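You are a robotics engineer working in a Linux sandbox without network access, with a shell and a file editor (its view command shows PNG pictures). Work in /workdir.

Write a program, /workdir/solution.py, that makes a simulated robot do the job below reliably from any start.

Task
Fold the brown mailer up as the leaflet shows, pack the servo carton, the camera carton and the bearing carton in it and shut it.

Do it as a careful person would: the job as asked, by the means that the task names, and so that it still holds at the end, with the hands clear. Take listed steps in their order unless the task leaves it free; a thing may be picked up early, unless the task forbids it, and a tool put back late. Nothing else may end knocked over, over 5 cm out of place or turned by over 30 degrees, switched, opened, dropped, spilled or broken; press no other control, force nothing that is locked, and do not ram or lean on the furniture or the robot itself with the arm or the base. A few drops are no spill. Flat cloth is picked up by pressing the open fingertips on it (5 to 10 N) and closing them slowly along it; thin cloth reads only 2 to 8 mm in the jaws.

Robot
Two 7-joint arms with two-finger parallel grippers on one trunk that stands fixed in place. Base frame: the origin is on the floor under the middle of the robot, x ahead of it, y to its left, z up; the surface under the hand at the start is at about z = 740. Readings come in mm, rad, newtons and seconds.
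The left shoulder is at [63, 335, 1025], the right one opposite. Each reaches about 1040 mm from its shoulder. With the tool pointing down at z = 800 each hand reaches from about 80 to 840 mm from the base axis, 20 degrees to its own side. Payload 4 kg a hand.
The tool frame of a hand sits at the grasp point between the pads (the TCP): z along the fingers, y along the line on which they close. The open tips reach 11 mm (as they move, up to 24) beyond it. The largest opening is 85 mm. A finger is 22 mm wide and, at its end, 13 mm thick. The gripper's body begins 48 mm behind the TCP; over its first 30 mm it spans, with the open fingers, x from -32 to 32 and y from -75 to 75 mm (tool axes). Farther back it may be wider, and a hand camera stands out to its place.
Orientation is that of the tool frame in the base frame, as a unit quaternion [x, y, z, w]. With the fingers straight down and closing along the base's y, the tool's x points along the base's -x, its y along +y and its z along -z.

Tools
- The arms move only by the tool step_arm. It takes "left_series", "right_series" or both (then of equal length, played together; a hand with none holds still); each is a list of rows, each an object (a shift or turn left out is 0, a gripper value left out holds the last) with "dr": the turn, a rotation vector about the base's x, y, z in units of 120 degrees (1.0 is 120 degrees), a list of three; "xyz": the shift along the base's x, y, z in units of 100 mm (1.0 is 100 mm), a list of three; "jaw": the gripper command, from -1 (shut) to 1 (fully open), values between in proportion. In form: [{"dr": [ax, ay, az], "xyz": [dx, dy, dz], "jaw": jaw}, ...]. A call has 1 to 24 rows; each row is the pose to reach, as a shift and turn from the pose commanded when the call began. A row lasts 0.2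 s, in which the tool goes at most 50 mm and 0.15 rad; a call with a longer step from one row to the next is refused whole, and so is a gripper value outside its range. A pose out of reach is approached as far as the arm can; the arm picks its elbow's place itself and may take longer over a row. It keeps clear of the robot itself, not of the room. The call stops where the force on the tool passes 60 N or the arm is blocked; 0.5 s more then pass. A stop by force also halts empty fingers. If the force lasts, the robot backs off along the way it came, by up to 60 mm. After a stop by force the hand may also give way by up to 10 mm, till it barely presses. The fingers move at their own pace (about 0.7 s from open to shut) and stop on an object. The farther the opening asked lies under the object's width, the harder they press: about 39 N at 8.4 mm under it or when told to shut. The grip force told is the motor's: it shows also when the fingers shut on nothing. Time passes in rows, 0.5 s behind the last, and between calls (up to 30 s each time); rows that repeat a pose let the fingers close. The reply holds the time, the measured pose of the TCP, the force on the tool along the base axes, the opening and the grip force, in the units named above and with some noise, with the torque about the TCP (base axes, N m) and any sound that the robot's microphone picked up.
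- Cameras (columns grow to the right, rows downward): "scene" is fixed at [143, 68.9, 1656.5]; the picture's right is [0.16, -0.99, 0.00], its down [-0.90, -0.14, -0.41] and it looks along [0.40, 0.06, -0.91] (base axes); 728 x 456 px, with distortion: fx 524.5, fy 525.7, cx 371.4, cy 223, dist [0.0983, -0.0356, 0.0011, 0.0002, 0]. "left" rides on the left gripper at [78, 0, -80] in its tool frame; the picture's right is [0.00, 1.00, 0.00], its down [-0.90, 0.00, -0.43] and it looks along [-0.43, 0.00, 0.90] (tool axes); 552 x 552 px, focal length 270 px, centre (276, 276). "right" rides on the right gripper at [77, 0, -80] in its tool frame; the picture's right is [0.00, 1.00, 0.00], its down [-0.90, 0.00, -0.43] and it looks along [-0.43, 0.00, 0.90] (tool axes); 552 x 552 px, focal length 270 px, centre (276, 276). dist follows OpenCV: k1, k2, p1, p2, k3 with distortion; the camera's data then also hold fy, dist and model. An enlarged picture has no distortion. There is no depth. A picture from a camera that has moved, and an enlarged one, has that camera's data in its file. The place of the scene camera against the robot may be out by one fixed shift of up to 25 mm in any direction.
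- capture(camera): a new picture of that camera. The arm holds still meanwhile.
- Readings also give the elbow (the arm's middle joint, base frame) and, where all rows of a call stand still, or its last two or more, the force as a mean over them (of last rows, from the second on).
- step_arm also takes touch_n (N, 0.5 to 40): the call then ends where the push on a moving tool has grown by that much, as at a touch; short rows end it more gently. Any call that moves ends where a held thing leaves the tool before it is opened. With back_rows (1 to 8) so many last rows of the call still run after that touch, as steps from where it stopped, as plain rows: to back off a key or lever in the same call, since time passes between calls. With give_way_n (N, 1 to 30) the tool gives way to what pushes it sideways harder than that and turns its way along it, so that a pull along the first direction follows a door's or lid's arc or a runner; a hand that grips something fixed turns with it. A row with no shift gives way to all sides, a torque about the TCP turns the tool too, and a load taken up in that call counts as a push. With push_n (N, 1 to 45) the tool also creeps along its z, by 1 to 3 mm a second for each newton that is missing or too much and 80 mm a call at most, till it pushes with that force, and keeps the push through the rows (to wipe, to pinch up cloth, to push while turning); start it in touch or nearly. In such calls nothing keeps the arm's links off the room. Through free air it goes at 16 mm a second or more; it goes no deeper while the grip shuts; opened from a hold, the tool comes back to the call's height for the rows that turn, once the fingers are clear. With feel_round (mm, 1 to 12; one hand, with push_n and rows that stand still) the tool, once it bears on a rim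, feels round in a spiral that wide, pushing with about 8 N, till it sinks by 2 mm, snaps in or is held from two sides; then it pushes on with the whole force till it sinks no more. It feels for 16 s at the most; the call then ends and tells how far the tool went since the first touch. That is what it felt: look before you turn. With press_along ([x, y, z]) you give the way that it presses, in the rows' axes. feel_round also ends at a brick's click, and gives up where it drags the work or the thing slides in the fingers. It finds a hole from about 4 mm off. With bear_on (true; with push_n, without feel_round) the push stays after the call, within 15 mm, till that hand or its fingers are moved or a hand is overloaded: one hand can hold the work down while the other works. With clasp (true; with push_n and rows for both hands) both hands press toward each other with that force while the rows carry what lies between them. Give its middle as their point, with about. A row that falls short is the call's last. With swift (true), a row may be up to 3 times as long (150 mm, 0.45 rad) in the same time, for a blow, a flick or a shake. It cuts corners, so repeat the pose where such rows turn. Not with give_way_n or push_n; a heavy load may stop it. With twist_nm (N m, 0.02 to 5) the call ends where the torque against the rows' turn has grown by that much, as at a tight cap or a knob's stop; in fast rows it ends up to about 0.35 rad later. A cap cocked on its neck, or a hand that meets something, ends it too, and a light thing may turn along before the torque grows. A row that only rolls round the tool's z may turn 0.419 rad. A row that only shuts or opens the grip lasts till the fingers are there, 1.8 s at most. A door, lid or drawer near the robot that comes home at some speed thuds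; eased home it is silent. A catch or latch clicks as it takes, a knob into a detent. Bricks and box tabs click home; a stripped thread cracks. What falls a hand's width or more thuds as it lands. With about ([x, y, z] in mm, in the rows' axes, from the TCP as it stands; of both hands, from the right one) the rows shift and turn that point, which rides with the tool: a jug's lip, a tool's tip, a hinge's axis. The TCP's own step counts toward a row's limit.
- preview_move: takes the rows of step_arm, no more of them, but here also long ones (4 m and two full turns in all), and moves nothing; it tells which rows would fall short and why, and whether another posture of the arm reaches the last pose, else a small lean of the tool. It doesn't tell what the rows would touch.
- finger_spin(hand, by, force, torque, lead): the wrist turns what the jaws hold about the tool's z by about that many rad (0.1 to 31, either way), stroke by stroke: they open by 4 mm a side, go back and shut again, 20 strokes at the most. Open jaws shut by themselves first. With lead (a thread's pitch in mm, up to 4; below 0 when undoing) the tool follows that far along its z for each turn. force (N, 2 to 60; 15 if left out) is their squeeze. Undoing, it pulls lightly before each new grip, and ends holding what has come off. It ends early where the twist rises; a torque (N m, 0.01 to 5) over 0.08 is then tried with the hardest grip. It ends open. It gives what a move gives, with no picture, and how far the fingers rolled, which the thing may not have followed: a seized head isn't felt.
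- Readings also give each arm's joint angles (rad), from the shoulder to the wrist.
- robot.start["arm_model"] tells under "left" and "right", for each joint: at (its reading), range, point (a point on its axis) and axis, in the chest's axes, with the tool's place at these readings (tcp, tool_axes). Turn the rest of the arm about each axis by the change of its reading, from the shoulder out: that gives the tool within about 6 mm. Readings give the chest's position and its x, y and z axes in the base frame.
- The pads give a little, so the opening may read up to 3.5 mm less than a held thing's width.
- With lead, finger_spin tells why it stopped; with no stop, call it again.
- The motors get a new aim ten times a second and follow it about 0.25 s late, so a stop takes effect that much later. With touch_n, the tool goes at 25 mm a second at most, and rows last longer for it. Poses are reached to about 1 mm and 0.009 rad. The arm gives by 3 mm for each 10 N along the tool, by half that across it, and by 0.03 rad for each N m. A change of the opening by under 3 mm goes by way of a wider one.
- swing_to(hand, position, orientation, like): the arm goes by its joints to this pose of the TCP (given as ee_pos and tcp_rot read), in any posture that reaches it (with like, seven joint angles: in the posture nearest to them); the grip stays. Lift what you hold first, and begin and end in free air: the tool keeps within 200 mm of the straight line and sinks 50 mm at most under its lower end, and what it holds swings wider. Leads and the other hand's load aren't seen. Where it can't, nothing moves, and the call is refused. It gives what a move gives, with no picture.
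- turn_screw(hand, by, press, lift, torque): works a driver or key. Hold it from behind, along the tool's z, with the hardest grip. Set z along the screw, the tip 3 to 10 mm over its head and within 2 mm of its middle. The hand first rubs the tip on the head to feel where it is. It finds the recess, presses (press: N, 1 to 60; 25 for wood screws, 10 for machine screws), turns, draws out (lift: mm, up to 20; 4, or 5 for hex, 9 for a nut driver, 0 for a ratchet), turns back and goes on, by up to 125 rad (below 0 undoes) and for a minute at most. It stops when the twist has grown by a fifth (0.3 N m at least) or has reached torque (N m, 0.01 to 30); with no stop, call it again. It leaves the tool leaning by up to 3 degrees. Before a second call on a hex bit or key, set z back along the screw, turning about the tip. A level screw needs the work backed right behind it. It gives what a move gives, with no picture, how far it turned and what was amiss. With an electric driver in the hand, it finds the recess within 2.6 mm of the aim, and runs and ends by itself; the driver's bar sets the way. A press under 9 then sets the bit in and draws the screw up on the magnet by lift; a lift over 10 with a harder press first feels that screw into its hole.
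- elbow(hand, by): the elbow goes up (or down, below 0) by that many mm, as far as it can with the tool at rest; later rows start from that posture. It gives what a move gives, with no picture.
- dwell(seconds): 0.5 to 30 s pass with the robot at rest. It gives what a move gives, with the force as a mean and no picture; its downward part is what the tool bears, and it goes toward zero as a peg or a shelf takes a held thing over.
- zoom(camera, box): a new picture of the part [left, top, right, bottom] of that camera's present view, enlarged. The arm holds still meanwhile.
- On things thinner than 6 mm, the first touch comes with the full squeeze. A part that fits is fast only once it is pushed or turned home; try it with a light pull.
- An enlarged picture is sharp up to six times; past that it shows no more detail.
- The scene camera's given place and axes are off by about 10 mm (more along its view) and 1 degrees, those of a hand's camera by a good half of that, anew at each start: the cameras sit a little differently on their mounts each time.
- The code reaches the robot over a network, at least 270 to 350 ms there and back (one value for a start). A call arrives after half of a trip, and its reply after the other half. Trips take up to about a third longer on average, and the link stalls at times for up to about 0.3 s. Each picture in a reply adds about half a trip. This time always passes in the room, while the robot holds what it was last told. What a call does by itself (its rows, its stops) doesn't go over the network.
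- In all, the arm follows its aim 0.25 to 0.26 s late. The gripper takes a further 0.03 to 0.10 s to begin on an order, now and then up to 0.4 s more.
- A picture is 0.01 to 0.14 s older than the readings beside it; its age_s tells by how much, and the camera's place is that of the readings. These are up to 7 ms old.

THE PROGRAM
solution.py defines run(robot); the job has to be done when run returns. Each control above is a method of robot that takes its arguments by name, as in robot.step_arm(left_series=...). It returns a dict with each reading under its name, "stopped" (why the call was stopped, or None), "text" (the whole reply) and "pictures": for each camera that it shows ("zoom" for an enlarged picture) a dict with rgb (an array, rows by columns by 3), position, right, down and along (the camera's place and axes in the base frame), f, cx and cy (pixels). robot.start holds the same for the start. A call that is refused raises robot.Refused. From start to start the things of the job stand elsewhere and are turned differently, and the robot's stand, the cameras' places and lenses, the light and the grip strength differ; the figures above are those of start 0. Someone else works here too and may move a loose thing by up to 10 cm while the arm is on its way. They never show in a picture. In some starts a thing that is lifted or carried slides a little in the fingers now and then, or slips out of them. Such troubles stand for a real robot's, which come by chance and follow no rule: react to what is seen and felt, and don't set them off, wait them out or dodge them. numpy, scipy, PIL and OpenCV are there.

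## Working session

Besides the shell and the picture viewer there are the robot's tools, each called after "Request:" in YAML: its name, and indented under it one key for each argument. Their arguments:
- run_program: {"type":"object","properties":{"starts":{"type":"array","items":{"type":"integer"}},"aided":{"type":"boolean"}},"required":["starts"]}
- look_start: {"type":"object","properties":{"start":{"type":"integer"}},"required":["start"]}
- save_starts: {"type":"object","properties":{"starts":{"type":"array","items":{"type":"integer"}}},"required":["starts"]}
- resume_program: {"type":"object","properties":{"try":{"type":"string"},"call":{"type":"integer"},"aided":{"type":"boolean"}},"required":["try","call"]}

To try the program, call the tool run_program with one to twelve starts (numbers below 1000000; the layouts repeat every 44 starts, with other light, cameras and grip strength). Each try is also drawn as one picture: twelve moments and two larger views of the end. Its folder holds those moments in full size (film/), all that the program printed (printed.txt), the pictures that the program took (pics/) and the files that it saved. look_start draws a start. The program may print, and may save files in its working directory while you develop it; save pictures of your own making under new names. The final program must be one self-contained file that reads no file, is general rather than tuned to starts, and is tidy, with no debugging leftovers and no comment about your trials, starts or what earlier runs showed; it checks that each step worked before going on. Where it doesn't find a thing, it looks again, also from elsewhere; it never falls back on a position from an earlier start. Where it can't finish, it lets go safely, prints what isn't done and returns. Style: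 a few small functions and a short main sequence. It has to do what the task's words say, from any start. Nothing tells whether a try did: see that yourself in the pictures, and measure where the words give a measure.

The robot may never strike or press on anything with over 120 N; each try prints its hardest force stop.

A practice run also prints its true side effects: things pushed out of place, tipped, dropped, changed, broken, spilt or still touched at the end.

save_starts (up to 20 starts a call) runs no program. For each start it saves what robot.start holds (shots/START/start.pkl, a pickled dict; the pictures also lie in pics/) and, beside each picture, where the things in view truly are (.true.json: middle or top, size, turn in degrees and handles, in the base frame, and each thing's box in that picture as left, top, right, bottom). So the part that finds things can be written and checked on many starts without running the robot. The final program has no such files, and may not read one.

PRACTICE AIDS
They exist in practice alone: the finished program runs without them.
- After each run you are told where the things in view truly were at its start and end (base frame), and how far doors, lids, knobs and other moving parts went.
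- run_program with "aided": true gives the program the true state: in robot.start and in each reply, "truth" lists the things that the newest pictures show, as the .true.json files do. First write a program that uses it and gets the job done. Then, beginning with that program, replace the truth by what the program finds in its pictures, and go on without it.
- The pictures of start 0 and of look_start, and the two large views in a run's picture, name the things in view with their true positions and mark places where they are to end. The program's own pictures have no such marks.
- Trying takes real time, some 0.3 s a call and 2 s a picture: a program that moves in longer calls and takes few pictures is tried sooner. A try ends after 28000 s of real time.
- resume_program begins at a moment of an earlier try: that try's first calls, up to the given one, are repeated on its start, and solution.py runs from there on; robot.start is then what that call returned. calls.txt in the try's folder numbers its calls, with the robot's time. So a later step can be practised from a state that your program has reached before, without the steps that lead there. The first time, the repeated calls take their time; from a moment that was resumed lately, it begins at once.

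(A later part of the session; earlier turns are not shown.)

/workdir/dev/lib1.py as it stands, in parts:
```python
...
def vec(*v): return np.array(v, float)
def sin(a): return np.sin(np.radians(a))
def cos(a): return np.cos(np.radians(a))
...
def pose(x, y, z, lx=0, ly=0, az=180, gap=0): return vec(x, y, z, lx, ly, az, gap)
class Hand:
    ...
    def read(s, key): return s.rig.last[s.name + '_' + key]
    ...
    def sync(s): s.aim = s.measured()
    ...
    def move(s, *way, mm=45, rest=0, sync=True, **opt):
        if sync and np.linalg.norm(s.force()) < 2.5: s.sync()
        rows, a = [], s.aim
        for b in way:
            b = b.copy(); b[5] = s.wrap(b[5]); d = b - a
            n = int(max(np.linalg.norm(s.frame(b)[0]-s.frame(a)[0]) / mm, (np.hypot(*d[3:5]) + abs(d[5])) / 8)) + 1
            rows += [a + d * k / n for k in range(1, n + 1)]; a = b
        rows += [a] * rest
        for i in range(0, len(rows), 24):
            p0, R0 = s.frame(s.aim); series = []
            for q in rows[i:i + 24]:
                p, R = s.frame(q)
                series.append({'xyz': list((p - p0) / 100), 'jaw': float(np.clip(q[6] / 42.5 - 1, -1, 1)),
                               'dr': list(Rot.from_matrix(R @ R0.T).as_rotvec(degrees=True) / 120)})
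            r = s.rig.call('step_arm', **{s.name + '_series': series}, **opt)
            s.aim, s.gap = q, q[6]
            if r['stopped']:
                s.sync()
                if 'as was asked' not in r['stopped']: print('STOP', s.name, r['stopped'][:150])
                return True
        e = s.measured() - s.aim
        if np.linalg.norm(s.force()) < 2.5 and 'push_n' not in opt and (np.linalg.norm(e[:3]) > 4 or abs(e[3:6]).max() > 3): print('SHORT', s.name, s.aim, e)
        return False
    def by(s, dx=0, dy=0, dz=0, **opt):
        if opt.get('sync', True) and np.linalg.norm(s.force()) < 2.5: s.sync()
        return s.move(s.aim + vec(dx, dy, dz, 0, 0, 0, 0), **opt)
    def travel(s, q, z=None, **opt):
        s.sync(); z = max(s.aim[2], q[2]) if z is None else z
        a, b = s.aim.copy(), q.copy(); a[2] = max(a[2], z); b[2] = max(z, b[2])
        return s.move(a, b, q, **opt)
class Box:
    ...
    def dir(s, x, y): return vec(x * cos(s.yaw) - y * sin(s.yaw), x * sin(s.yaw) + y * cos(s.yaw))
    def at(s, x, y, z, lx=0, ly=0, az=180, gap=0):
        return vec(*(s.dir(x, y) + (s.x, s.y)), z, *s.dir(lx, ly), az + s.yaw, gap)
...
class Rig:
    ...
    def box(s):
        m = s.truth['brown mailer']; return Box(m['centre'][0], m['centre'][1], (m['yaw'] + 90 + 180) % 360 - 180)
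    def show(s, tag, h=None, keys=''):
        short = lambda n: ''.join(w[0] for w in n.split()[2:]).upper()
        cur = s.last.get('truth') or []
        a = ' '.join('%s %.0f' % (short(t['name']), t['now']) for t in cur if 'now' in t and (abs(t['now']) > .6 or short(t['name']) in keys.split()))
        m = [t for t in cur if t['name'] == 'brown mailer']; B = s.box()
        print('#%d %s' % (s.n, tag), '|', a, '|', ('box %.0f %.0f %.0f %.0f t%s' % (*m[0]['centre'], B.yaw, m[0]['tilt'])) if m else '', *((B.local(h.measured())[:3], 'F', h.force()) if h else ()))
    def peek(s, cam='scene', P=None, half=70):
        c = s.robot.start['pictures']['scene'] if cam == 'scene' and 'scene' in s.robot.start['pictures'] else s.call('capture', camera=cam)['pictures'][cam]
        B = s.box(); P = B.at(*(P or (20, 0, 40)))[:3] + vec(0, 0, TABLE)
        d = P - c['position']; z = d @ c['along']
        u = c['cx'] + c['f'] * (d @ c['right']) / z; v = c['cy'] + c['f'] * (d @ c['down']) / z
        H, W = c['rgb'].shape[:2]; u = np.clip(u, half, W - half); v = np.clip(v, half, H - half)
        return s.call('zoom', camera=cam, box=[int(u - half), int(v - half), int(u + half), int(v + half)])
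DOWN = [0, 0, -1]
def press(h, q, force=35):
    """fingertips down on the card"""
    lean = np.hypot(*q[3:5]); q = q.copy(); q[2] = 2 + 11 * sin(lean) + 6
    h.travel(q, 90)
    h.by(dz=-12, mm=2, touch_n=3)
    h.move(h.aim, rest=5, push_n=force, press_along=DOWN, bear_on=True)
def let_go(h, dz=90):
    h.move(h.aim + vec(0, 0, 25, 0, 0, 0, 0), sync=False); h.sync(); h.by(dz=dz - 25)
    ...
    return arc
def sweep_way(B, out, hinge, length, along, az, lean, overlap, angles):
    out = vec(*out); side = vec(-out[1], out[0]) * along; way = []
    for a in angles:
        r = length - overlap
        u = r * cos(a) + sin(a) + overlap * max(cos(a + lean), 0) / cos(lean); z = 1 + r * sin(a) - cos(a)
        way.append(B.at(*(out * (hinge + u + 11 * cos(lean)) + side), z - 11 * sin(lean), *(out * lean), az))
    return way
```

```bash
cd /workdir; python3 - <<'E'
s=open('dev/lib1.py').read()
a=s.index('def let_go'); b=s.index('def sweep_way')
s=s[:a]+'''def let_go(h, z=90):
    h.move(h.aim + vec(0, 0, 25, 0, 0, 0, 0), sync=False); h.sync()
    h.by(dz=z - h.aim[2])
def lift_edge(g, h, B, out, hinge, length, along, az, top=60, push=15):
    """out: unit (x, y) from the hinge to the free edge"""
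    out = vec(*out); side = vec(-out[1], out[0]) * along
    h.travel(B.at(*(out * (hinge + length + 18) + side), 6, 0, 0, az), 90)
    h.by(dz=-10, mm=1.5, touch_n=2)
    h.by(dz=0.4)
    d = B.dir(*out)
    h.by(*(-d * 14), mm=1, touch_n=2); g.show('edge', h)
    q0 = h.aim.copy()
    def arc(a, f): return q0 + vec(*(-d * (length * (1 - cos(a)) + f * cos(a))), (length - .3 * f) * sin(a) - .5, 0, 0, 0, 0)
    h.move(arc(0, push), mm=4, rest=2, sync=False); g.show('pre', h)
    h.move(*[arc(a, push) for a in np.arange(3, top + 1, 3)], sync=False); g.show('lift', h)
    h.move(arc(top, -5), arc(top - 30, -25), sync=False); h.sync(); g.show('rel', h)
'''+s[b:]
open('dev/lib1.py','w').write(s)
E
cat > dev/e5.py <<'E'
def run(robot):
    g=Rig(robot); L,R=g.left,g.right; B=g.box()
    R.move(pose(350,-150,250))
    press(L,B.at(35,0,0,20,0,180,70),12); g.show('press',L)
    T=Box(410,140,0); q=T.at(35,0,0,20,0,180,70); q[2]=L.aim[2]
    L.move(q,mm=8,sync=False,push_n=12,press_along=DOWN); g.show('drag',L)
    L.move(L.aim,rest=5,sync=False,push_n=35,press_along=DOWN,bear_on=True); g.show('hold',L)
    B=g.box()
    lift_edge(g,R,B,(-1,0),51,61,30,180)
    R.travel(B.at(-120,-200,120))
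    let_go(L); g.show('free')
    B=g.box()
    L.travel(B.at(280,150,150))
    press(R,B.at(30,0,0,-15,0,180,70)); g.show('hold',R)
    B=g.box()
    lift_edge(g,L,B,(1,0),211.4,54.6,0,180)
    L.by(dz=80)
    let_go(R)
    press(R,B.at(0,-180,0,0,-15,-90,65)); g.show('hold',R)
    B=g.box()
    lean=12
    def P(r,a): return B.at(51+r*cos(a)+11*cos(lean),0,1+r*sin(a)-11*sin(lean),lean,0,180)
    L.travel(P(222,2.5))
    L.move(P(195,2.5),mm=6); g.show('in',L,'L BW TF')
    for r,a in ((192,8),(188,16),(185,28),(183,45),(182,60),(182,80),(182,100)):
        L.move(P(r,a),mm=15,sync=False); g.show('arc %d'%a,L,'L BW TF')
    def P2(r,a): return B.at(51+r*cos(a)+11*cos(lean)*np.clip((170-a)/50,0,1),0,1+r*sin(a),lean,0,180)
    for a in (115,130,142,150,156,161):
        L.move(P2(182,a),mm=15,sync=False); g.show('arc %d'%a,L,'L BW TF')
    L.move(*[P2(182,a) for a in range(150,70,-15)],sync=False); g.show('rel',L,'L BW TF')
    g.peek()
E
cat dev/lib1.py dev/e5.py > solution.py
```

```text
(no output)
```

Request:
run_program:
  starts: [21]
  aided: true

```text
start 21: the program ran to its end; ended at 114 s after 51 calls; force stops 1, the hardest at 60 N; side effects: spares mailer right inner is still touched; picture: runs/023_start21/film.png
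truly, at the start (base frame, mm): brown mailer middle [456.0, 126.0, 741.0], turned -92.0 degrees; servo carton middle [515.0, -161.0, 750.0], turned 57.0 degrees; brown mailer inside top [460.0, 126.0, 742.0], turned -92.0 degrees; camera carton middle [593.0, -195.0, 748.0], turned -164.0 degrees; bearing carton middle [414.0, -190.0, 748.0], turned 55.0 degrees; brown mailer left back ear middle [539.0, 230.0, 741.0], turned to 0.0 degrees (shut 90.0, open 0.0); brown mailer back wall middle [538.0, 124.0, 741.0], turned to -0.0 degrees (shut 90.0, open 0.0); brown mailer left outer wall middle [459.0, 244.0, 741.0], turned to -0.0 degrees (shut 90.0, open 0.0); brown mailer left wall top middle [460.0, 277.0, 741.0], turned to -0.0 degrees (shut 90.0, open 0.0); brown mailer left lid wing middle [621.0, 221.0, 741.0], turned to 0.0 degrees (shut 90.0, open 0.0); brown mailer lid middle [618.0, 122.0, 741.0], turned to -0.0 degrees (shut 90.0, open 0.0); blue plug middle [578.0, -385.0, 745.0], turned -90.0 degrees; brown mailer left inner wall middle [461.0, 309.0, 741.0], turned to -0.0 degrees (shut 90.0, open 0.0); brown mailer left front ear middle [379.0, 235.0, 741.0], turned to -0.0 degrees (shut 90.0, open 0.0); blue lead middle [471.0, -415.0, 742.0]; brown mailer front wall middle [375.0, 128.0, 741.0], turned to 0.0 degrees (shut 90.0, open 0.0)
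truly, at the end (base frame, mm): brown mailer middle [431.0, 137.0, 742.0], turned -90.0 degrees; servo carton middle [515.0, -161.0, 750.0], turned 57.0 degrees; brown mailer inside top [435.0, 137.0, 743.0], turned -90.0 degrees; camera carton middle [593.0, -195.0, 748.0], turned -164.0 degrees; brown mailer right inner wall middle [432.0, -46.0, 741.0], turned to 1.0 degrees (shut 90.0, open 0.0); brown mailer right wall top middle [432.0, -14.0, 741.0], turned to -0.5 degrees (shut 90.0, open 0.0); brown mailer right outer wall middle [431.0, 19.0, 742.0], turned to -0.6 degrees (shut 90.0, open 0.0); brown mailer right back ear middle [511.0, 30.0, 742.0], turned to 1.1 degrees (shut 90.0, open 0.0); brown mailer right front ear middle [352.0, 30.0, 743.0], turned to 0.4 degrees (shut 90.0, open 0.0); brown mailer right lid wing middle [594.0, 38.0, 742.0], turned to 0.6 degrees (shut 90.0, open 0.0); brown mailer back wall middle [513.0, 137.0, 742.0], turned to 0.0 degrees (shut 90.0, open 0.0); brown mailer front wall middle [350.0, 136.0, 742.0], turned to 1.2 degrees (shut 90.0, open 0.0); brown mailer lid middle [593.0, 137.0, 742.0], turned to -0.2 degrees (shut 90.0, open 0.0); brown mailer tuck flap middle [668.0, 138.0, 749.0], turned to 16.2 degrees (shut 90.0, open 0.0); brown mailer left lid wing middle [593.0, 237.0, 741.0], turned to 0.3 degrees (shut 90.0, open 0.0); brown mailer left back ear middle [511.0, 244.0, 742.0], turned to 0.6 degrees (shut 90.0, open 0.0)
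truly, parts that move: brown mailer left back ear turns from 90 (shut) to 0 (open) degrees: 0 at the start, 0 to 0.7 on the way, 0.6 at the end; brown mailer back wall turns from 90 (shut) to 0 (open) degrees: -0 at the start, -0 to 1 on the way, 0 at the end; brown mailer left outer wall turns from 90 (shut) to 0 (open) degrees: -0 at the start, -0 to 0.8 on the way, 0.5 at the end; brown mailer left wall top turns from 90 (shut) to 0 (open) degrees: -0 at the start, -0.1 to -0 on the way, -0.1 at the end; brown mailer left lid wing turns from 90 (shut) to 0 (open) degrees: 0 at the start, 0 to 0.3 on the way, 0.3 at the end; brown mailer lid turns from 90 (shut) to 0 (open) degrees: -0 at the start, -0.7 to 0.1 on the way, -0.2 at the end; brown mailer left inner wall turns from 90 (shut) to 0 (open) degrees: -0 at the start, -0 to -0 on the way, -0 at the end; brown mailer left front ear turns from 90 (shut) to 0 (open) degrees: -0 at the start, -0 to 0.6 on the way, 0.6 at the end
[ 6.8 -1.6 -3.1 -1.4  0.2 -0.1  0. ]
#16 free | LBE 1 RBE 1 | box 433 135 741 0 t0
#20 hold | LBE 1 RBE 1 | box 433 136 741 0 t0 [30.7  1.   3.5] F [-3.9 -4.6 23.6]
#24 edge | LBE 1 RBE 1 | box 433 136 741 0 t0 [277.5   0.1   0.1] F [0.4 0.7 0.5]
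#25 pre | TF 1 BW 1 FW 1 LOW 1 RBE 1 | box 431 137 741 0 t0 [276.8   3.3   4.7] F [19.5  0.6  0.3]
#26 lift | TF 61 FW 1 LOW 1 RBE 1 RLW 1 | box 431 137 741 0 t0 [249.2   2.9  48.2] F [6.1 3.3 5.9]
#27 rel | TF 28 FW 1 LOW 1 RBE 1 | box 431 137 741 0 t0 [292.2  -1.2  29.3] F [ 0.3 -0.1  0.8]
STOP right stopped in row 1 (right hand): the held thing left the tool; the commanded pose is now the measured one
#34 hold | RBE 1 TF 28 RLW 1 FW 1 | box 431 136 741 0 t0 [   3.6 -178.     3.2] F [-4.1 -3.9 26.7]
SHORT left [ 714.5  136.     8.4   12.     0.  -180.     0. ] [  3.    0.1 101.   -6.3  -0.   -0.1   0. ]
#36 in | RIW 1 TF 4 ROW -1 L -1 RBE 1 RLW 1 BW 0 | box 431 136 742 0 t0 [256.6  -0.3   7.5] F [1.5 0.1 0.4]
#37 arc 8 | RIW 1 TF 16 ROW -1 L -0 RBE 1 RLW 1 BW 0 | box 431 137 742 0 t0 [251.4  -1.5  25.4] F [0.2 0.3 0. ]
#38 arc 16 | RIW 1 TF 16 ROW -1 RBE 1 L -0 RLW 1 BW 0 | box 431 137 742 0 t0 [242.4  -1.7  50.9] F [-0.3  0.9 -0.1]
#39 arc 28 | RIW 1 ROW -1 TF 16 RBE 1 L -0 RLW 1 BW 0 | box 431 137 742 0 t0 [225.   -1.5  85.8] F [ 0.3 -0.2 -0.3]
#40 arc 45 | RIW 1 ROW -1 RBE 1 TF 16 L -0 RLW 1 BW 0 FW 1 | box 431 137 742 0 t0 [189.8  -1.5 127.8] F [-1.2 -0.2 -0.8]
#41 arc 60 | RIW 1 ROW -1 RBE 1 L -0 RLW 1 TF 16 BW 0 FW 1 | box 431 137 742 0 t0 [151.9  -1.9 156.4] F [-0.2  0.3  0.2]
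#42 arc 80 | RIW 1 RBE 1 RLW 1 BW 0 FW 1 L -0 | box 431 137 742 0 t0 [ 93.   -1.4 177.2] F [ 1.1  0.2 -0.8]
#43 arc 100 | RIW 1 RBE 1 RLW 1 BW 0 FW 1 L -0 | box 431 137 742 0 t0 [ 29.7  -1.1 177.9] F [0.2 0.1 1.2]
#44 arc 115 | RIW 1 RBE 1 RLW 1 FW 1 BW 0 | box 431 137 742 0 t0 [-15.8  -0.8 165.1] F [ 0.2  0.9 -0.2]
#45 arc 130 | RIW 1 RBE 1 FW 1 RLW 1 BW 0 | box 431 137 742 0 t0 [-57.5  -1.7 140.2] F [1.3 0.2 0. ]
#46 arc 142 | RIW 1 RBE 1 FW 1 RLW 1 BW 0 | box 431 137 742 0 t0 [-87.2  -1.8 112.6] F [-0.7  0.8  0.3]
#47 arc 150 | RIW 1 RBE 1 FW 1 RLW 1 BW 0 | box 431 137 742 0 t0 [-102.2   -2.    93. ] F [-0.2 -0.2 -0.5]
#48 arc 156 | RIW 1 FW 1 RBE 1 RLW 1 BW 0 | box 431 137 742 0 t0 [-112.1   -1.2   75.3] F [-0.8 -0.6 -0.7]
#49 arc 161 | RIW 1 FW 1 RBE 1 RLW 1 BW 0 | box 431 137 742 0 t0 [-119.5   -1.6   60.7] F [0.2 0.1 0.4]
#50 rel | RIW 1 RBE 1 BW 0 FW 1 L -0 TF 16 | box 431 137 742 0 t0 [108.9  -1.8 176.5] F [-0.5 -0.4  0.1]
```

```bash
cd /workdir; head -16 runs/023*/printed.txt | cut -c1-260; python3 - <<'E'
from PIL import Image
import glob
f=sorted(glob.glob('/workdir/runs/023*/film/*'))
print(f)
im=Image.open(glob.glob('/workdir/runs/023*/film.png')[0]).crop((0,0,1280,600)); im.save('/workdir/dev/s.png')
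E
```

```text
#4 press |  | box 456 126 741 -2 t0 [34.3 -0.5  5.4] F [-2.8  1.5 11.2]
#5 drag | RBE 1 | box 420 134 741 -2 t0 [28.9  4.9  4.9] F [ 3.1 -1.2 10.4]
#6 hold | RBE 1 | box 420 134 741 -2 t0 [28.5  4.7  2.8] F [-1.7  0.3 30.4]
#10 edge | RBE 1 | box 421 134 741 -2 t0 [-122.9  -29.4    0.4] F [ 0.   0.3 -0.1]
STOP right stopped in row 6 (left hand): the force on the tool passed its limit at 60 N (the readings are from after the stop); the commanded pose is now the mea
#11 pre | LBE 1 RBE 1 L -1 | box 426 135 741 -1 t0 [-124.6  -29.1    0.2] F [-12.8  -2.3   2. ]
#12 lift | LBE 1 RBE 1 | box 433 135 741 0 t0 [-97.8 -27.2  48.6] F [-0.3  0.   0. ]
#13 rel | LBE 1 RBE 1 | box 433 135 741 0 t0 [-150.1  -25.4   33. ] F [-0.3 -0.1 -0.3]
SHORT left [ 445.   140.    31.5   20.     0.  -180.    70. ] [ 6.8 -1.6 -3.1 -1.4  0.2 -0.1  0. ]
#16 free | LBE 1 RBE 1 | box 433 135 741 0 t0
#20 hold | LBE 1 RBE 1 | box 433 136 741 0 t0 [30.7  1.   3.5] F [-3.9 -4.6 23.6]
#24 edge | LBE 1 RBE 1 | box 433 136 741 0 t0 [277.5   0.1   0.1] F [0.4 0.7 0.5]
#25 pre | TF 1 BW 1 FW 1 LOW 1 RBE 1 | box 431 137 741 0 t0 [276.8   3.3   4.7] F [19.5  0.6  0.3]
#26 lift | TF 61 FW 1 LOW 1 RBE 1 RLW 1 | box 431 137 741 0 t0 [249.2   2.9  48.2] F [6.1 3.3 5.9]
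#27 rel | TF 28 FW 1 LOW 1 RBE 1 | box 431 137 741 0 t0 [292.2  -1.2  29.3] F [ 0.3 -0.1  0.8]
STOP right stopped in row 1 (right hand): the held thing left the tool; the commanded pose is now the measured one
['/workdir/runs/023_start21/film/00_0s.png', '/workdir/runs/023_start21/film/01_13s.png', '/workdir/runs/023_start21/film/02_19s.png', '/workdir/runs/023_start21/film/03_30s.png', '/workdir/runs/023_start21/film/04_42s.png', '/workdir/runs/023_start21/film/05_56s.png', '/workdir/runs/023_start21/film/06_64s.png', '/workdir/runs/023_start21/film/07_75s.png', '/workdir/runs/023_start21/film/08_90s.png', '/workdir/runs/023_start21/film/09_101s.png', '/workdir/runs/023_start21/film/10_108s.png', '/workdir/runs/023_start21/film/11_114s.png']
```

View /workdir/dev/s.png

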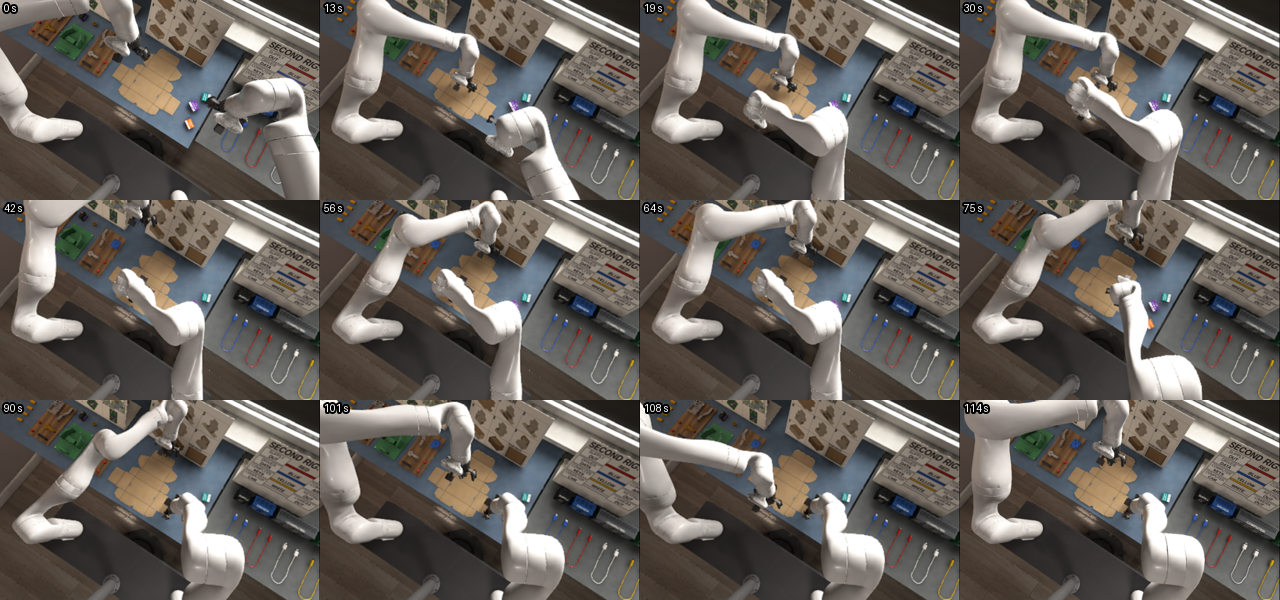

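```bash
cd /workdir; python3 - <<'E'
s=open('dev/lib1.py').read()
s=s.replace("def press(h, q, force=35)","def press(h, q, force=30)")
s=s.replace("""        cur = s.last.get('truth') or []
        a = ' '.join('%s %.0f' % (short(t['name']), t['now']) for t in cur if 'now' in t and (abs(t['now']) > .6 or short(t['name']) in keys.split()))""",
"""        cur = s.last.get('truth') or []
        a = ' '.join(sorted('%s %.0f' % (short(t['name']), t['now']) for t in cur if 'now' in t and (short(t['name']) in keys.split() if keys else abs(t['now']) > 2)))""")
s=s.replace("if 'as was asked' not in r['stopped']: print","if 'as was asked' not in r['stopped'] and 'held thing' not in r['stopped']: print")
open('dev/lib1.py','w').write(s)
E
cat > dev/e5.py <<'E'
def run(robot):
    g=Rig(robot); L,R=g.left,g.right; B=g.box()
    R.move(pose(350,-150,250))
    press(L,B.at(35,0,0,0,0,0,70),12); g.show('press',L)
    T=Box(410,150,0); q=T.at(35,0,0,0,0,0,70); q[2]=L.aim[2]
    L.move(q,mm=8,sync=False,push_n=12,press_along=DOWN); g.show('drag',L)
    L.move(L.aim,rest=8,sync=False,push_n=30,press_along=DOWN,bear_on=True); g.show('hold',L)
    B=g.box()
    lift_edge(g,R,B,(-1,0),51,61,30,180); g.show('holder',L)
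    R.travel(B.at(-120,-200,120))
    let_go(L); g.show('free')
    B=g.box()
    L.travel(B.at(260,100,100))
    press(R,B.at(20,0,0,0,0,180,70)); g.show('hold',R)
    B=g.box()
    lift_edge(g,L,B,(1,0),211.4,54.6,0,180); g.show('holder',R)
    L.by(dz=60)
    let_go(R)
    press(R,B.at(0,-180,0,0,-15,-90,65)); g.show('hold',R)
    B=g.box()
    def P(r,a): return B.at(51+r*cos(a)+11*np.clip((170-a)/50,0,1),0,1+r*sin(a),0,0,180)
    K='L BW TF LBE RBE'
    L.travel(P(218,1.5))
    L.move(P(200,2.5),mm=6); g.show('in',L,K)
    for r,a in ((196,8),(192,16),(187,28),(183,45),(182,60),(182,80),(182,100),(182,120),(182,140),(182,150),(182,156),(182,161)):
        L.move(P(r,a),mm=15,sync=False); g.show('arc %d'%a,L,K)
    L.move(*[P(182,a) for a in range(150,70,-15)],sync=False); g.show('rel',L,K)
    g.peek()
E
cat dev/lib1.py dev/e5.py > solution.py
```

```text
(no output)
```

Request:
run_program:
  starts: [21]
  aided: true

```text
start 21: the program ran to its end; ended at 121 s after 52 calls; force stops 0; side effects: spares mailer right inner is still touched; picture: runs/024_start21/film.png
truly, at the start (base frame, mm): brown mailer middle [456.0, 126.0, 741.0], turned -92.0 degrees; servo carton middle [515.0, -161.0, 750.0], turned 57.0 degrees; brown mailer inside top [460.0, 126.0, 742.0], turned -92.0 degrees; camera carton middle [593.0, -195.0, 748.0], turned -164.0 degrees; bearing carton middle [414.0, -190.0, 748.0], turned 55.0 degrees; brown mailer left back ear middle [539.0, 230.0, 741.0], turned to 0.0 degrees (shut 90.0, open 0.0); brown mailer back wall middle [538.0, 124.0, 741.0], turned to -0.0 degrees (shut 90.0, open 0.0); brown mailer left outer wall middle [459.0, 244.0, 741.0], turned to -0.0 degrees (shut 90.0, open 0.0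); brown mailer left wall top middle [460.0, 277.0, 741.0], turned to -0.0 degrees (shut 90.0, open 0.0); brown mailer left lid wing middle [621.0, 221.0, 741.0], turned to 0.0 degrees (shut 90.0, open 0.0); brown mailer lid middle [618.0, 122.0, 741.0], turned to -0.0 degrees (shut 90.0, open 0.0); blue plug middle [578.0, -385.0, 745.0], turned -90.0 degrees; brown mailer left inner wall middle [461.0, 309.0, 741.0], turned to -0.0 degrees (shut 90.0, open 0.0); brown mailer left front ear middle [379.0, 235.0, 741.0], turned to -0.0 degrees (shut 90.0, open 0.0); blue lead middle [471.0, -415.0, 742.0]; brown mailer front wall middle [375.0, 128.0, 741.0], turned to 0.0 degrees (shut 90.0, open 0.0)
truly, at the end (base frame, mm): brown mailer middle [422.0, 141.0, 741.0], turned -89.0 degrees; servo carton middle [515.0, -161.0, 750.0], turned 57.0 degrees; brown mailer inside top [426.0, 141.0, 743.0], turned -89.0 degrees; camera carton middle [593.0, -195.0, 748.0], turned -164.0 degrees; bearing carton middle [414.0, -190.0, 748.0], turned 55.0 degrees; brown mailer right inner wall middle [425.0, -42.0, 741.0], turned to 0.7 degrees (shut 90.0, open 0.0); brown mailer right wall top middle [424.0, -10.0, 741.0], turned to -0.6 degrees (shut 90.0, open 0.0); brown mailer right outer wall middle [424.0, 23.0, 741.0], turned to -0.0 degrees (shut 90.0, open 0.0); brown mailer right back ear middle [502.0, 35.0, 750.0], turned to 0.6 degrees (shut 90.0, open 0.0); brown mailer right front ear middle [347.0, 33.0, 754.0], turned to 0.4 degrees (shut 90.0, open 0.0); brown mailer tuck flap middle [618.0, 143.0, 848.0], turned to 25.6 degrees (shut 90.0, open 0.0); brown mailer lid middle [569.0, 143.0, 791.0], turned to 23.4 degrees (shut 90.0, open 0.0); brown mailer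 right lid wing middle [571.0, 43.0, 792.0], turned to 0.3 degrees (shut 90.0, open 0.0); brown mailer left lid wing middle [568.0, 242.0, 792.0], turned to 0.3 degrees (shut 90.0, open 0.0); brown mailer back wall middle [502.0, 142.0, 750.0], turned to 17.1 degrees (shut 90.0, open 0.0); brown mailer front wall middle [344.0, 139.0, 754.0], turned to 25.6 degrees (shut 90.0, open 0.0)
truly, parts that move: brown mailer left back ear turns from 90 (shut) to 0 (open) degrees: 0 at the start, 0 to 0.7 on the way, 0.7 at the end; brown mailer back wall turns from 90 (shut) to 0 (open) degrees: -0 at the start, -0.1 to 53.1 on the way, 17.1 at the end; brown mailer left outer wall turns from 90 (shut) to 0 (open) degrees: -0 at the start, -0 to 0.7 on the way, 0.1 at the end; brown mailer left wall top turns from 90 (shut) to 0 (open) degrees: -0 at the start, -0.1 to -0 on the way, -0.1 at the end; brown mailer left lid wing turns from 90 (shut) to 0 (open) degrees: 0 at the start, 0 to 0.4 on the way, 0.3 at the end; brown mailer lid turns from 90 (shut) to 0 (open) degrees: -0 at the start, -0.3 to 52.2 on the way, 23.4 at the end; brown mailer left inner wall turns from 90 (shut) to 0 (open) degrees: -0 at the start, -0 to -0 on the way, -0 at the end; brown mailer left front ear turns from 90 (shut) to 0 (open) degrees: -0 at the start, -0 to 0.8 on the way, 0.6 at the end
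56 126 741 -2 t0 [36.  -2.4  2.5] F [-1.7  0.4 10.1]
#6 drag |  | box 424 138 741 -1 t0 [25.3 10.3  1.6] F [ 1.9 -1.  11.2]
#7 hold |  | box 424 138 741 -1 t0 [25.4 10.   0.5] F [-1.4  0.8 27.7]
#11 edge |  | box 424 138 741 -1 t0 [-122.7  -30.    -0.2] F [-0.2  1.1  0. ]
#12 pre |  | box 430 138 741 0 t0 [-122.9  -27.4   -0.1] F [-11.7  -1.9   3.3]
#13 lift | FW 58 | box 430 138 741 0 t0 [-94.7 -27.4  49.5] F [-5.6 -1.3  3.4]
#14 rel | FW 26 | box 430 138 741 0 t0 [-142.8  -27.1   34.1] F [0.8 0.9 0.1]
#14 holder | FW 26 | box 430 138 741 0 t0 [23.2  8.9 -0.7] F [ 3.5  0.4 28.4]
#17 free | FW 26 | box 428 138 741 0 t0
#22 hold | FW 26 | box 428 139 741 0 t0 [20.1 -0.3  1. ] F [-5.2 -5.3 21.9]
#26 edge | FW 26 | box 429 139 741 0 t0 [276.5   0.6   1.8] F [1.3 0.3 0. ]
#27 pre | FW 26 TF 3 | box 424 140 741 0 t0 [277.2   3.8   4.5] F [15.8  1.8  0.3]
#28 lift | FW 26 TF 19 | box 424 140 741 0 t0 [246.9  -0.8  44. ] F [-1.1  0.5 -1.3]
#29 rel | FW 26 TF 19 | box 424 140 741 0 t0 [296.2  -0.9  32.4] F [0.6 0.2 1.1]
#29 holder | FW 26 TF 19 | box 424 140 741 0 t0 [24.   0.4  0.7] F [-6.6 -4.9 30.3]
#36 hold | TF 19 | box 424 140 741 0 t0 [   5.7 -181.3    3.6] F [-3.5 -4.3 24.1]
#38 in | BW -0 L 0 RBE 1 TF 28 | box 422 140 741 1 t0 [271.   -1.2  15.3] F [10.1  3.4  3.8]
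#39 arc 8 | BW -0 L 1 RBE 1 TF 46 | box 421 140 741 1 t0 [260.9  -3.2  29.3] F [3.9 0.8 0.9]
#40 arc 16 | BW 3 L 7 RBE 1 TF 48 | box 422 140 741 1 t0 [250.   -3.6  55.2] F [2.5 0.4 0.9]
#41 arc 28 | BW 9 L 13 RBE 1 TF 53 | box 422 140 741 1 t0 [228.8  -4.4  88. ] F [2.8 0.7 0.8]
#42 arc 45 | BW 16 L 28 RBE 1 TF 45 | box 422 140 742 1 t0 [192.8  -3.8 129.6] F [2.1 0.  0.8]
#43 arc 60 | BW 25 L 38 RBE 1 TF 38 | box 422 140 742 1 t0 [154.3  -3.4 158.1] F [ 2.3 -0.1  0.1]
#44 arc 80 | BW 39 L 45 RBE 1 TF 37 | box 422 140 741 1 t0 [ 95.   -2.  179.3] F [ 1.  -0.8  0.2]
#45 arc 100 | BW 53 L 52 RBE 1 TF 37 | box 422 140 741 1 t0 [ 30.9  -1.3 179.2] F [0.  1.1 1.1]
#46 arc 120 | BW 17 L 23 RBE 1 | box 422 140 741 1 t0 [-27.3  -0.7 158.6] F [ 0.1 -0.1 -0.4]
#47 arc 140 | BW 17 RBE 1 | box 422 140 741 1 t0 [-80.5   0.3 117.7] F [ 1.1 -0.3 -0.2]
#48 arc 150 | BW 17 RBE 1 | box 422 140 741 1 t0 [-101.7    0.9   91.3] F [ 0.7  0.6 -0.9]
#49 arc 156 | BW 17 RBE 1 | box 422 140 741 1 t0 [-111.1    1.1   74. ] F [0.5 0.8 0.3]
#50 arc 161 | BW 17 RBE 1 | box 422 140 741 1 t0 [-117.2    1.5   58.7] F [ 0.7 -0.6 -0.8]
#51 rel | BW 17 L 23 RBE 1 TF 26 | box 422 141 741 1 t0 [110.   -3.6 175.8] F [-0.4  0.5  0.5]
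```

```bash
cd /workdir; python3 - <<'E'
s=open('dev/lib1.py').read()
s=s.replace("""    h.by(dz=-10, mm=1.5, touch_n=2)
    h.by(dz=0.4)
""","""    h.by(dz=-10, mm=1.5, touch_n=5); g.show('table', h)
    h.by(dz=0.3, sync=False)
""")
s+='''
def raise_back(g, h, B, y=-20):
    K='L BW TF LBE RBE'
    h.travel(B.at(238, y, 11, 0, 0, 90, 60), 100)
    h.move(B.at(211.4, y, 28, 0, 0, 90, 60), mm=5); g.show('in', h, K)
    h.move(B.at(211.4, y, 28, 0, 0, 90, 0), rest=3, sync=False); g.show('pinch', h, K)
    def P(a, gap=0):
        lean = -np.clip((a - 85) / 2.2, 0, 26); r = 160.2 + np.interp(a, [0, 10, 45], [0, 2, 0])
        return B.at(51 + r * cos(a) + 27 * sin(lean), y, 1 + r * sin(a) + 27 * cos(lean), lean, 0, 90, gap)
    a0=0
    for a in (10,20,40,65,90,120,135,142,105,144,105,145,88):
        h.move(*[P(b) for b in np.linspace(a0,a,int(abs(a-a0)/7)+2)[1:]], sync=False); g.show('arc %d'%a, h, K); a0=a
    h.move(P(88, 60), rest=2); h.by(dz=45); g.show('rel', h, K)
def fold_front(g, h, B, y=-45):
    K='FW LFE RFE'
    W=lambda *a: sweep_way(B,(-1,0),51,61,-y,180,0,15,a)
    q=W(22)[0]; h.travel(q-vec(8,0,0,0,0,0,0),100)
    h.move(*W(*range(24,91,6))); g.show('90',h,K)
    h.move(*W(*range(96,143,6)),sync=False); g.show('138',h,K)
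    for a in (143,143):
        h.move(*W(125,110,95,110,125,135,a),rest=1,sync=False); g.show(a,h,K)
    h.move(*W(125,110,95,80,70),sync=False); h.by(dz=60); g.show('rel',h,K)
'''
open('dev/lib1.py','w').write(s)
s=open('dev/e5.py').read()
a=s.index("    def P(r,a)")
s=s[:a]+'''    raise_back(g,L,B)
    L.travel(B.at(-130,0,150),270)
    fold_front(g,L,g.box())
    g.peek()
'''
open('dev/e5.py','w').write(s)
E
cat dev/lib1.py dev/e5.py > solution.py
```

```text
(no output)
```

Request:
run_program:
  starts: [21]
  aided: true

```text
start 21: the program ran to its end; ended at 158 s after 65 calls; force stops 0; side effects: spares mailer right inner is still touched; picture: runs/025_start21/film.png
truly, at the start (base frame, mm): brown mailer middle [456.0, 126.0, 741.0], turned -92.0 degrees; servo carton middle [515.0, -161.0, 750.0], turned 57.0 degrees; brown mailer inside top [460.0, 126.0, 742.0], turned -92.0 degrees; camera carton middle [593.0, -195.0, 748.0], turned -164.0 degrees; bearing carton middle [414.0, -190.0, 748.0], turned 55.0 degrees; brown mailer left back ear middle [539.0, 230.0, 741.0], turned to 0.0 degrees (shut 90.0, open 0.0); brown mailer back wall middle [538.0, 124.0, 741.0], turned to -0.0 degrees (shut 90.0, open 0.0); brown mailer left outer wall middle [459.0, 244.0, 741.0], turned to -0.0 degrees (shut 90.0, open 0.0); brown mailer left wall top middle [460.0, 277.0, 741.0], turned to -0.0 degrees (shut 90.0, open 0.0); brown mailer left lid wing middle [621.0, 221.0, 741.0], turned to 0.0 degrees (shut 90.0, open 0.0); brown mailer lid middle [618.0, 122.0, 741.0], turned to -0.0 degrees (shut 90.0, open 0.0); blue plug middle [578.0, -385.0, 745.0], turned -90.0 degrees; brown mailer left inner wall middle [461.0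, 309.0, 741.0], turned to -0.0 degrees (shut 90.0, open 0.0); brown mailer left front ear middle [379.0, 235.0, 741.0], turned to -0.0 degrees (shut 90.0, open 0.0); blue lead middle [471.0, -415.0, 742.0]; brown mailer front wall middle [375.0, 128.0, 741.0], turned to 0.0 degrees (shut 90.0, open 0.0)
truly, at the end (base frame, mm): brown mailer middle [443.0, 134.0, 741.0], turned -91.0 degrees; servo carton middle [515.0, -161.0, 750.0], turned 57.0 degrees; brown mailer inside top [447.0, 134.0, 743.0], turned -91.0 degrees; camera carton middle [593.0, -195.0, 748.0], turned -164.0 degrees; brown mailer right inner wall middle [440.0, -49.0, 741.0], turned to 0.6 degrees (shut 90.0, open 0.0); brown mailer right wall top middle [441.0, -17.0, 741.0], turned to -0.6 degrees (shut 90.0, open 0.0); brown mailer right outer wall middle [441.0, 16.0, 741.0], turned to -0.0 degrees (shut 90.0, open 0.0); brown mailer right back ear middle [500.0, 26.0, 769.0], turned to -1.2 degrees (shut 90.0, open 0.0); brown mailer right front ear middle [383.0, 28.0, 769.0], turned to -1.0 degrees (shut 90.0, open 0.0); brown mailer front wall middle [385.0, 134.0, 770.0], turned to 77.3 degrees (shut 90.0, open 0.0); brown mailer right lid wing middle [520.0, 33.0, 849.0], turned to 0.2 degrees (shut 90.0, open 0.0); brown mailer lid middle [522.0, 133.0, 848.0], turned to 1.3 degrees (shut 90.0, open 0.0); brown mailer back wall middle [502.0, 133.0, 771.0], turned to 74.9 degrees (shut 90.0, open 0.0); brown mailer left front ear middle [386.0, 241.0, 769.0], turned to -1.0 degrees (shut 90.0, open 0.0); brown mailer tuck flap middle [539.0, 132.0, 923.0], turned to 2.6 degrees (shut 90.0, open 0.0); brown mailer left lid wing middle [523.0, 232.0, 849.0], turned to 0.3 degrees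 (shut 90.0, open 0.0)
truly, parts that move: brown mailer left back ear turns from 90 (shut) to 0 (open) degrees: 0 at the start, 0 to 0.7 on the way, 0.7 at the end; brown mailer back wall turns from 90 (shut) to 0 (open) degrees: -0 at the start, -0.1 to 138.6 on the way, 74.9 at the end; brown mailer left outer wall turns from 90 (shut) to 0 (open) degrees: -0 at the start, -0 to 0.5 on the way, -0 at the end; brown mailer left wall top turns from 90 (shut) to 0 (open) degrees: -0 at the start, -0 to -0 on the way, -0 at the end; brown mailer left lid wing turns from 90 (shut) to 0 (open) degrees: 0 at the start, 0 to 0.3 on the way, 0.3 at the end; brown mailer lid turns from 90 (shut) to 0 (open) degrees: -0 at the start, -0.2 to 12.5 on the way, 1.3 at the end; brown mailer left inner wall turns from 90 (shut) to 0 (open) degrees: -0 at the start, -0 to -0 on the way, -0 at the end; brown mailer left front ear turns from 90 (shut) to 0 (open) degrees: -0 at the start, -3.6 to 0.5 on the way, -1 at the end
 132 741 -1 t0 [276.7   0.7   0.7] F [ 1.2 -0.1  1.3]
#27 pre | FW 25 TF 3 | box 440 133 741 0 t0 [276.9  -2.    4.2] F [17.6  1.2  0.2]
#28 lift | FW 25 TF 59 | box 440 133 741 0 t0 [250.4  -2.4  47.6] F [6.1 3.3 5.9]
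#29 rel | FW 25 TF 26 | box 440 133 741 0 t0 [294.4  -6.2  30.4] F [ 0.5  0.3 -0.1]
#29 holder | FW 25 TF 26 | box 440 133 741 0 t0 [22.3  1.4  0.4] F [-7.3 -3.5 29.4]
#36 hold | FW 25 TF 26 | box 440 133 741 0 t0 [   1.  -181.8    3.8] F [-2.9 -3.9 24. ]
#39 in | BW -0 L 0 RBE 1 TF 53 | box 440 133 741 0 t0 [214.  -20.7  30.7] F [3.9 0.7 1.8]
#40 pinch | BW -0 L 0 RBE 1 TF 90 | box 440 133 741 0 t0 [211.  -20.6  30.2] F [1.5 0.2 3.6]
#41 arc 10 | BW 5 L 5 RBE 1 TF 79 | box 440 133 741 0 t0 [209.4 -20.6  54.6] F [-1.3  1.2 -0.3]
#42 arc 20 | BW 12 L 10 RBE 1 TF 67 | box 440 133 742 0 t0 [202.  -20.3  82.4] F [ 1.1 -0.8 -0.2]
#43 arc 40 | BW 32 L 12 RBE 1 TF 46 | box 440 133 741 0 t0 [173.5 -20.3 131.7] F [1.7 0.1 0.7]
#44 arc 65 | BW 57 L 12 RBE 1 TF 22 | box 439 133 741 0 t0 [119.6 -20.3 173.9] F [1.3 0.6 4.5]
#45 arc 90 | BW 82 L 12 RBE 1 TF -1 | box 439 133 741 0 t0 [ 50.4 -19.9 189.3] F [0.2 1.6 4.7]
#46 arc 120 | BW 115 L 10 RBE 1 TF -19 | box 439 133 741 0 t0 [-38.5 -20.2 166.2] F [-1.5  1.2  4.7]
#47 arc 135 | BW 131 L 8 RBE 0 TF -26 | box 440 133 741 0 t0 [-75.5 -20.3 138.9] F [-2.  -0.2  3.1]
#48 arc 142 | BW 137 L 10 RBE -1 TF -30 | box 440 133 742 0 t0 [-89.  -20.5 124. ] F [-1.2  0.9  2.7]
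#49 arc 105 | BW 103 L 4 RBE -1 TF -8 | box 440 133 741 0 t0 [  3.7 -20.3 184.4] F [-2.3  1.8  6.1]
#50 arc 144 | BW 138 L 11 RBE -2 TF -33 | box 441 133 741 0 t0 [-93.1 -20.3 118.8] F [-1.8  1.9  2.4]
#51 arc 105 | BW 103 L 4 RBE -1 TF -8 | box 441 133 741 0 t0 [  4.1 -20.8 184.9] F [-2.1 -0.3  7.7]
#52 arc 145 | BW 139 L 12 RBE -2 TF -35 | box 441 133 741 0 t0 [-94.5 -20.3 116.8] F [-0.7  0.9  2.4]
#53 arc 88 | BW 86 L 3 RBE -1 TF 2 | box 441 133 741 0 t0 [ 54.8 -21.7 191.2] F [ 0.1 -1.6  6.6]
#55 rel | BW 75 L 1 RBE -1 TF 3 | box 441 134 741 0 t0 [ 53.9 -21.1 231.9] F [-0.5  0.1 -0.6]
#59 90 | FW 88 LFE 0 RFE 1 | box 443 134 741 -1 t0 [-65.8 -45.7  47.8] F [-2.2 -0.7  0.6]
#60 138 | FW 136 LFE -0 RFE -0 | box 443 134 741 -1 t0 [-30.3 -45.3  33.6] F [-0.8  0.   2.5]
#61 143 | FW 140 LFE -3 RFE -3 | box 443 134 741 -1 t0 [-28.7 -45.3  30.9] F [-3.   0.6  4. ]
#62 143 | FW 140 LFE -3 RFE -3 | box 443 134 741 -1 t0 [-28.2 -45.1  31.2] F [-3.4  0.4  3.3]
#64 rel | FW 77 LFE -1 RFE -1 | box 443 134 741 -1 t0 [-85.6 -45.1 104.1] F [-0.2 -0.3  1.2]
```

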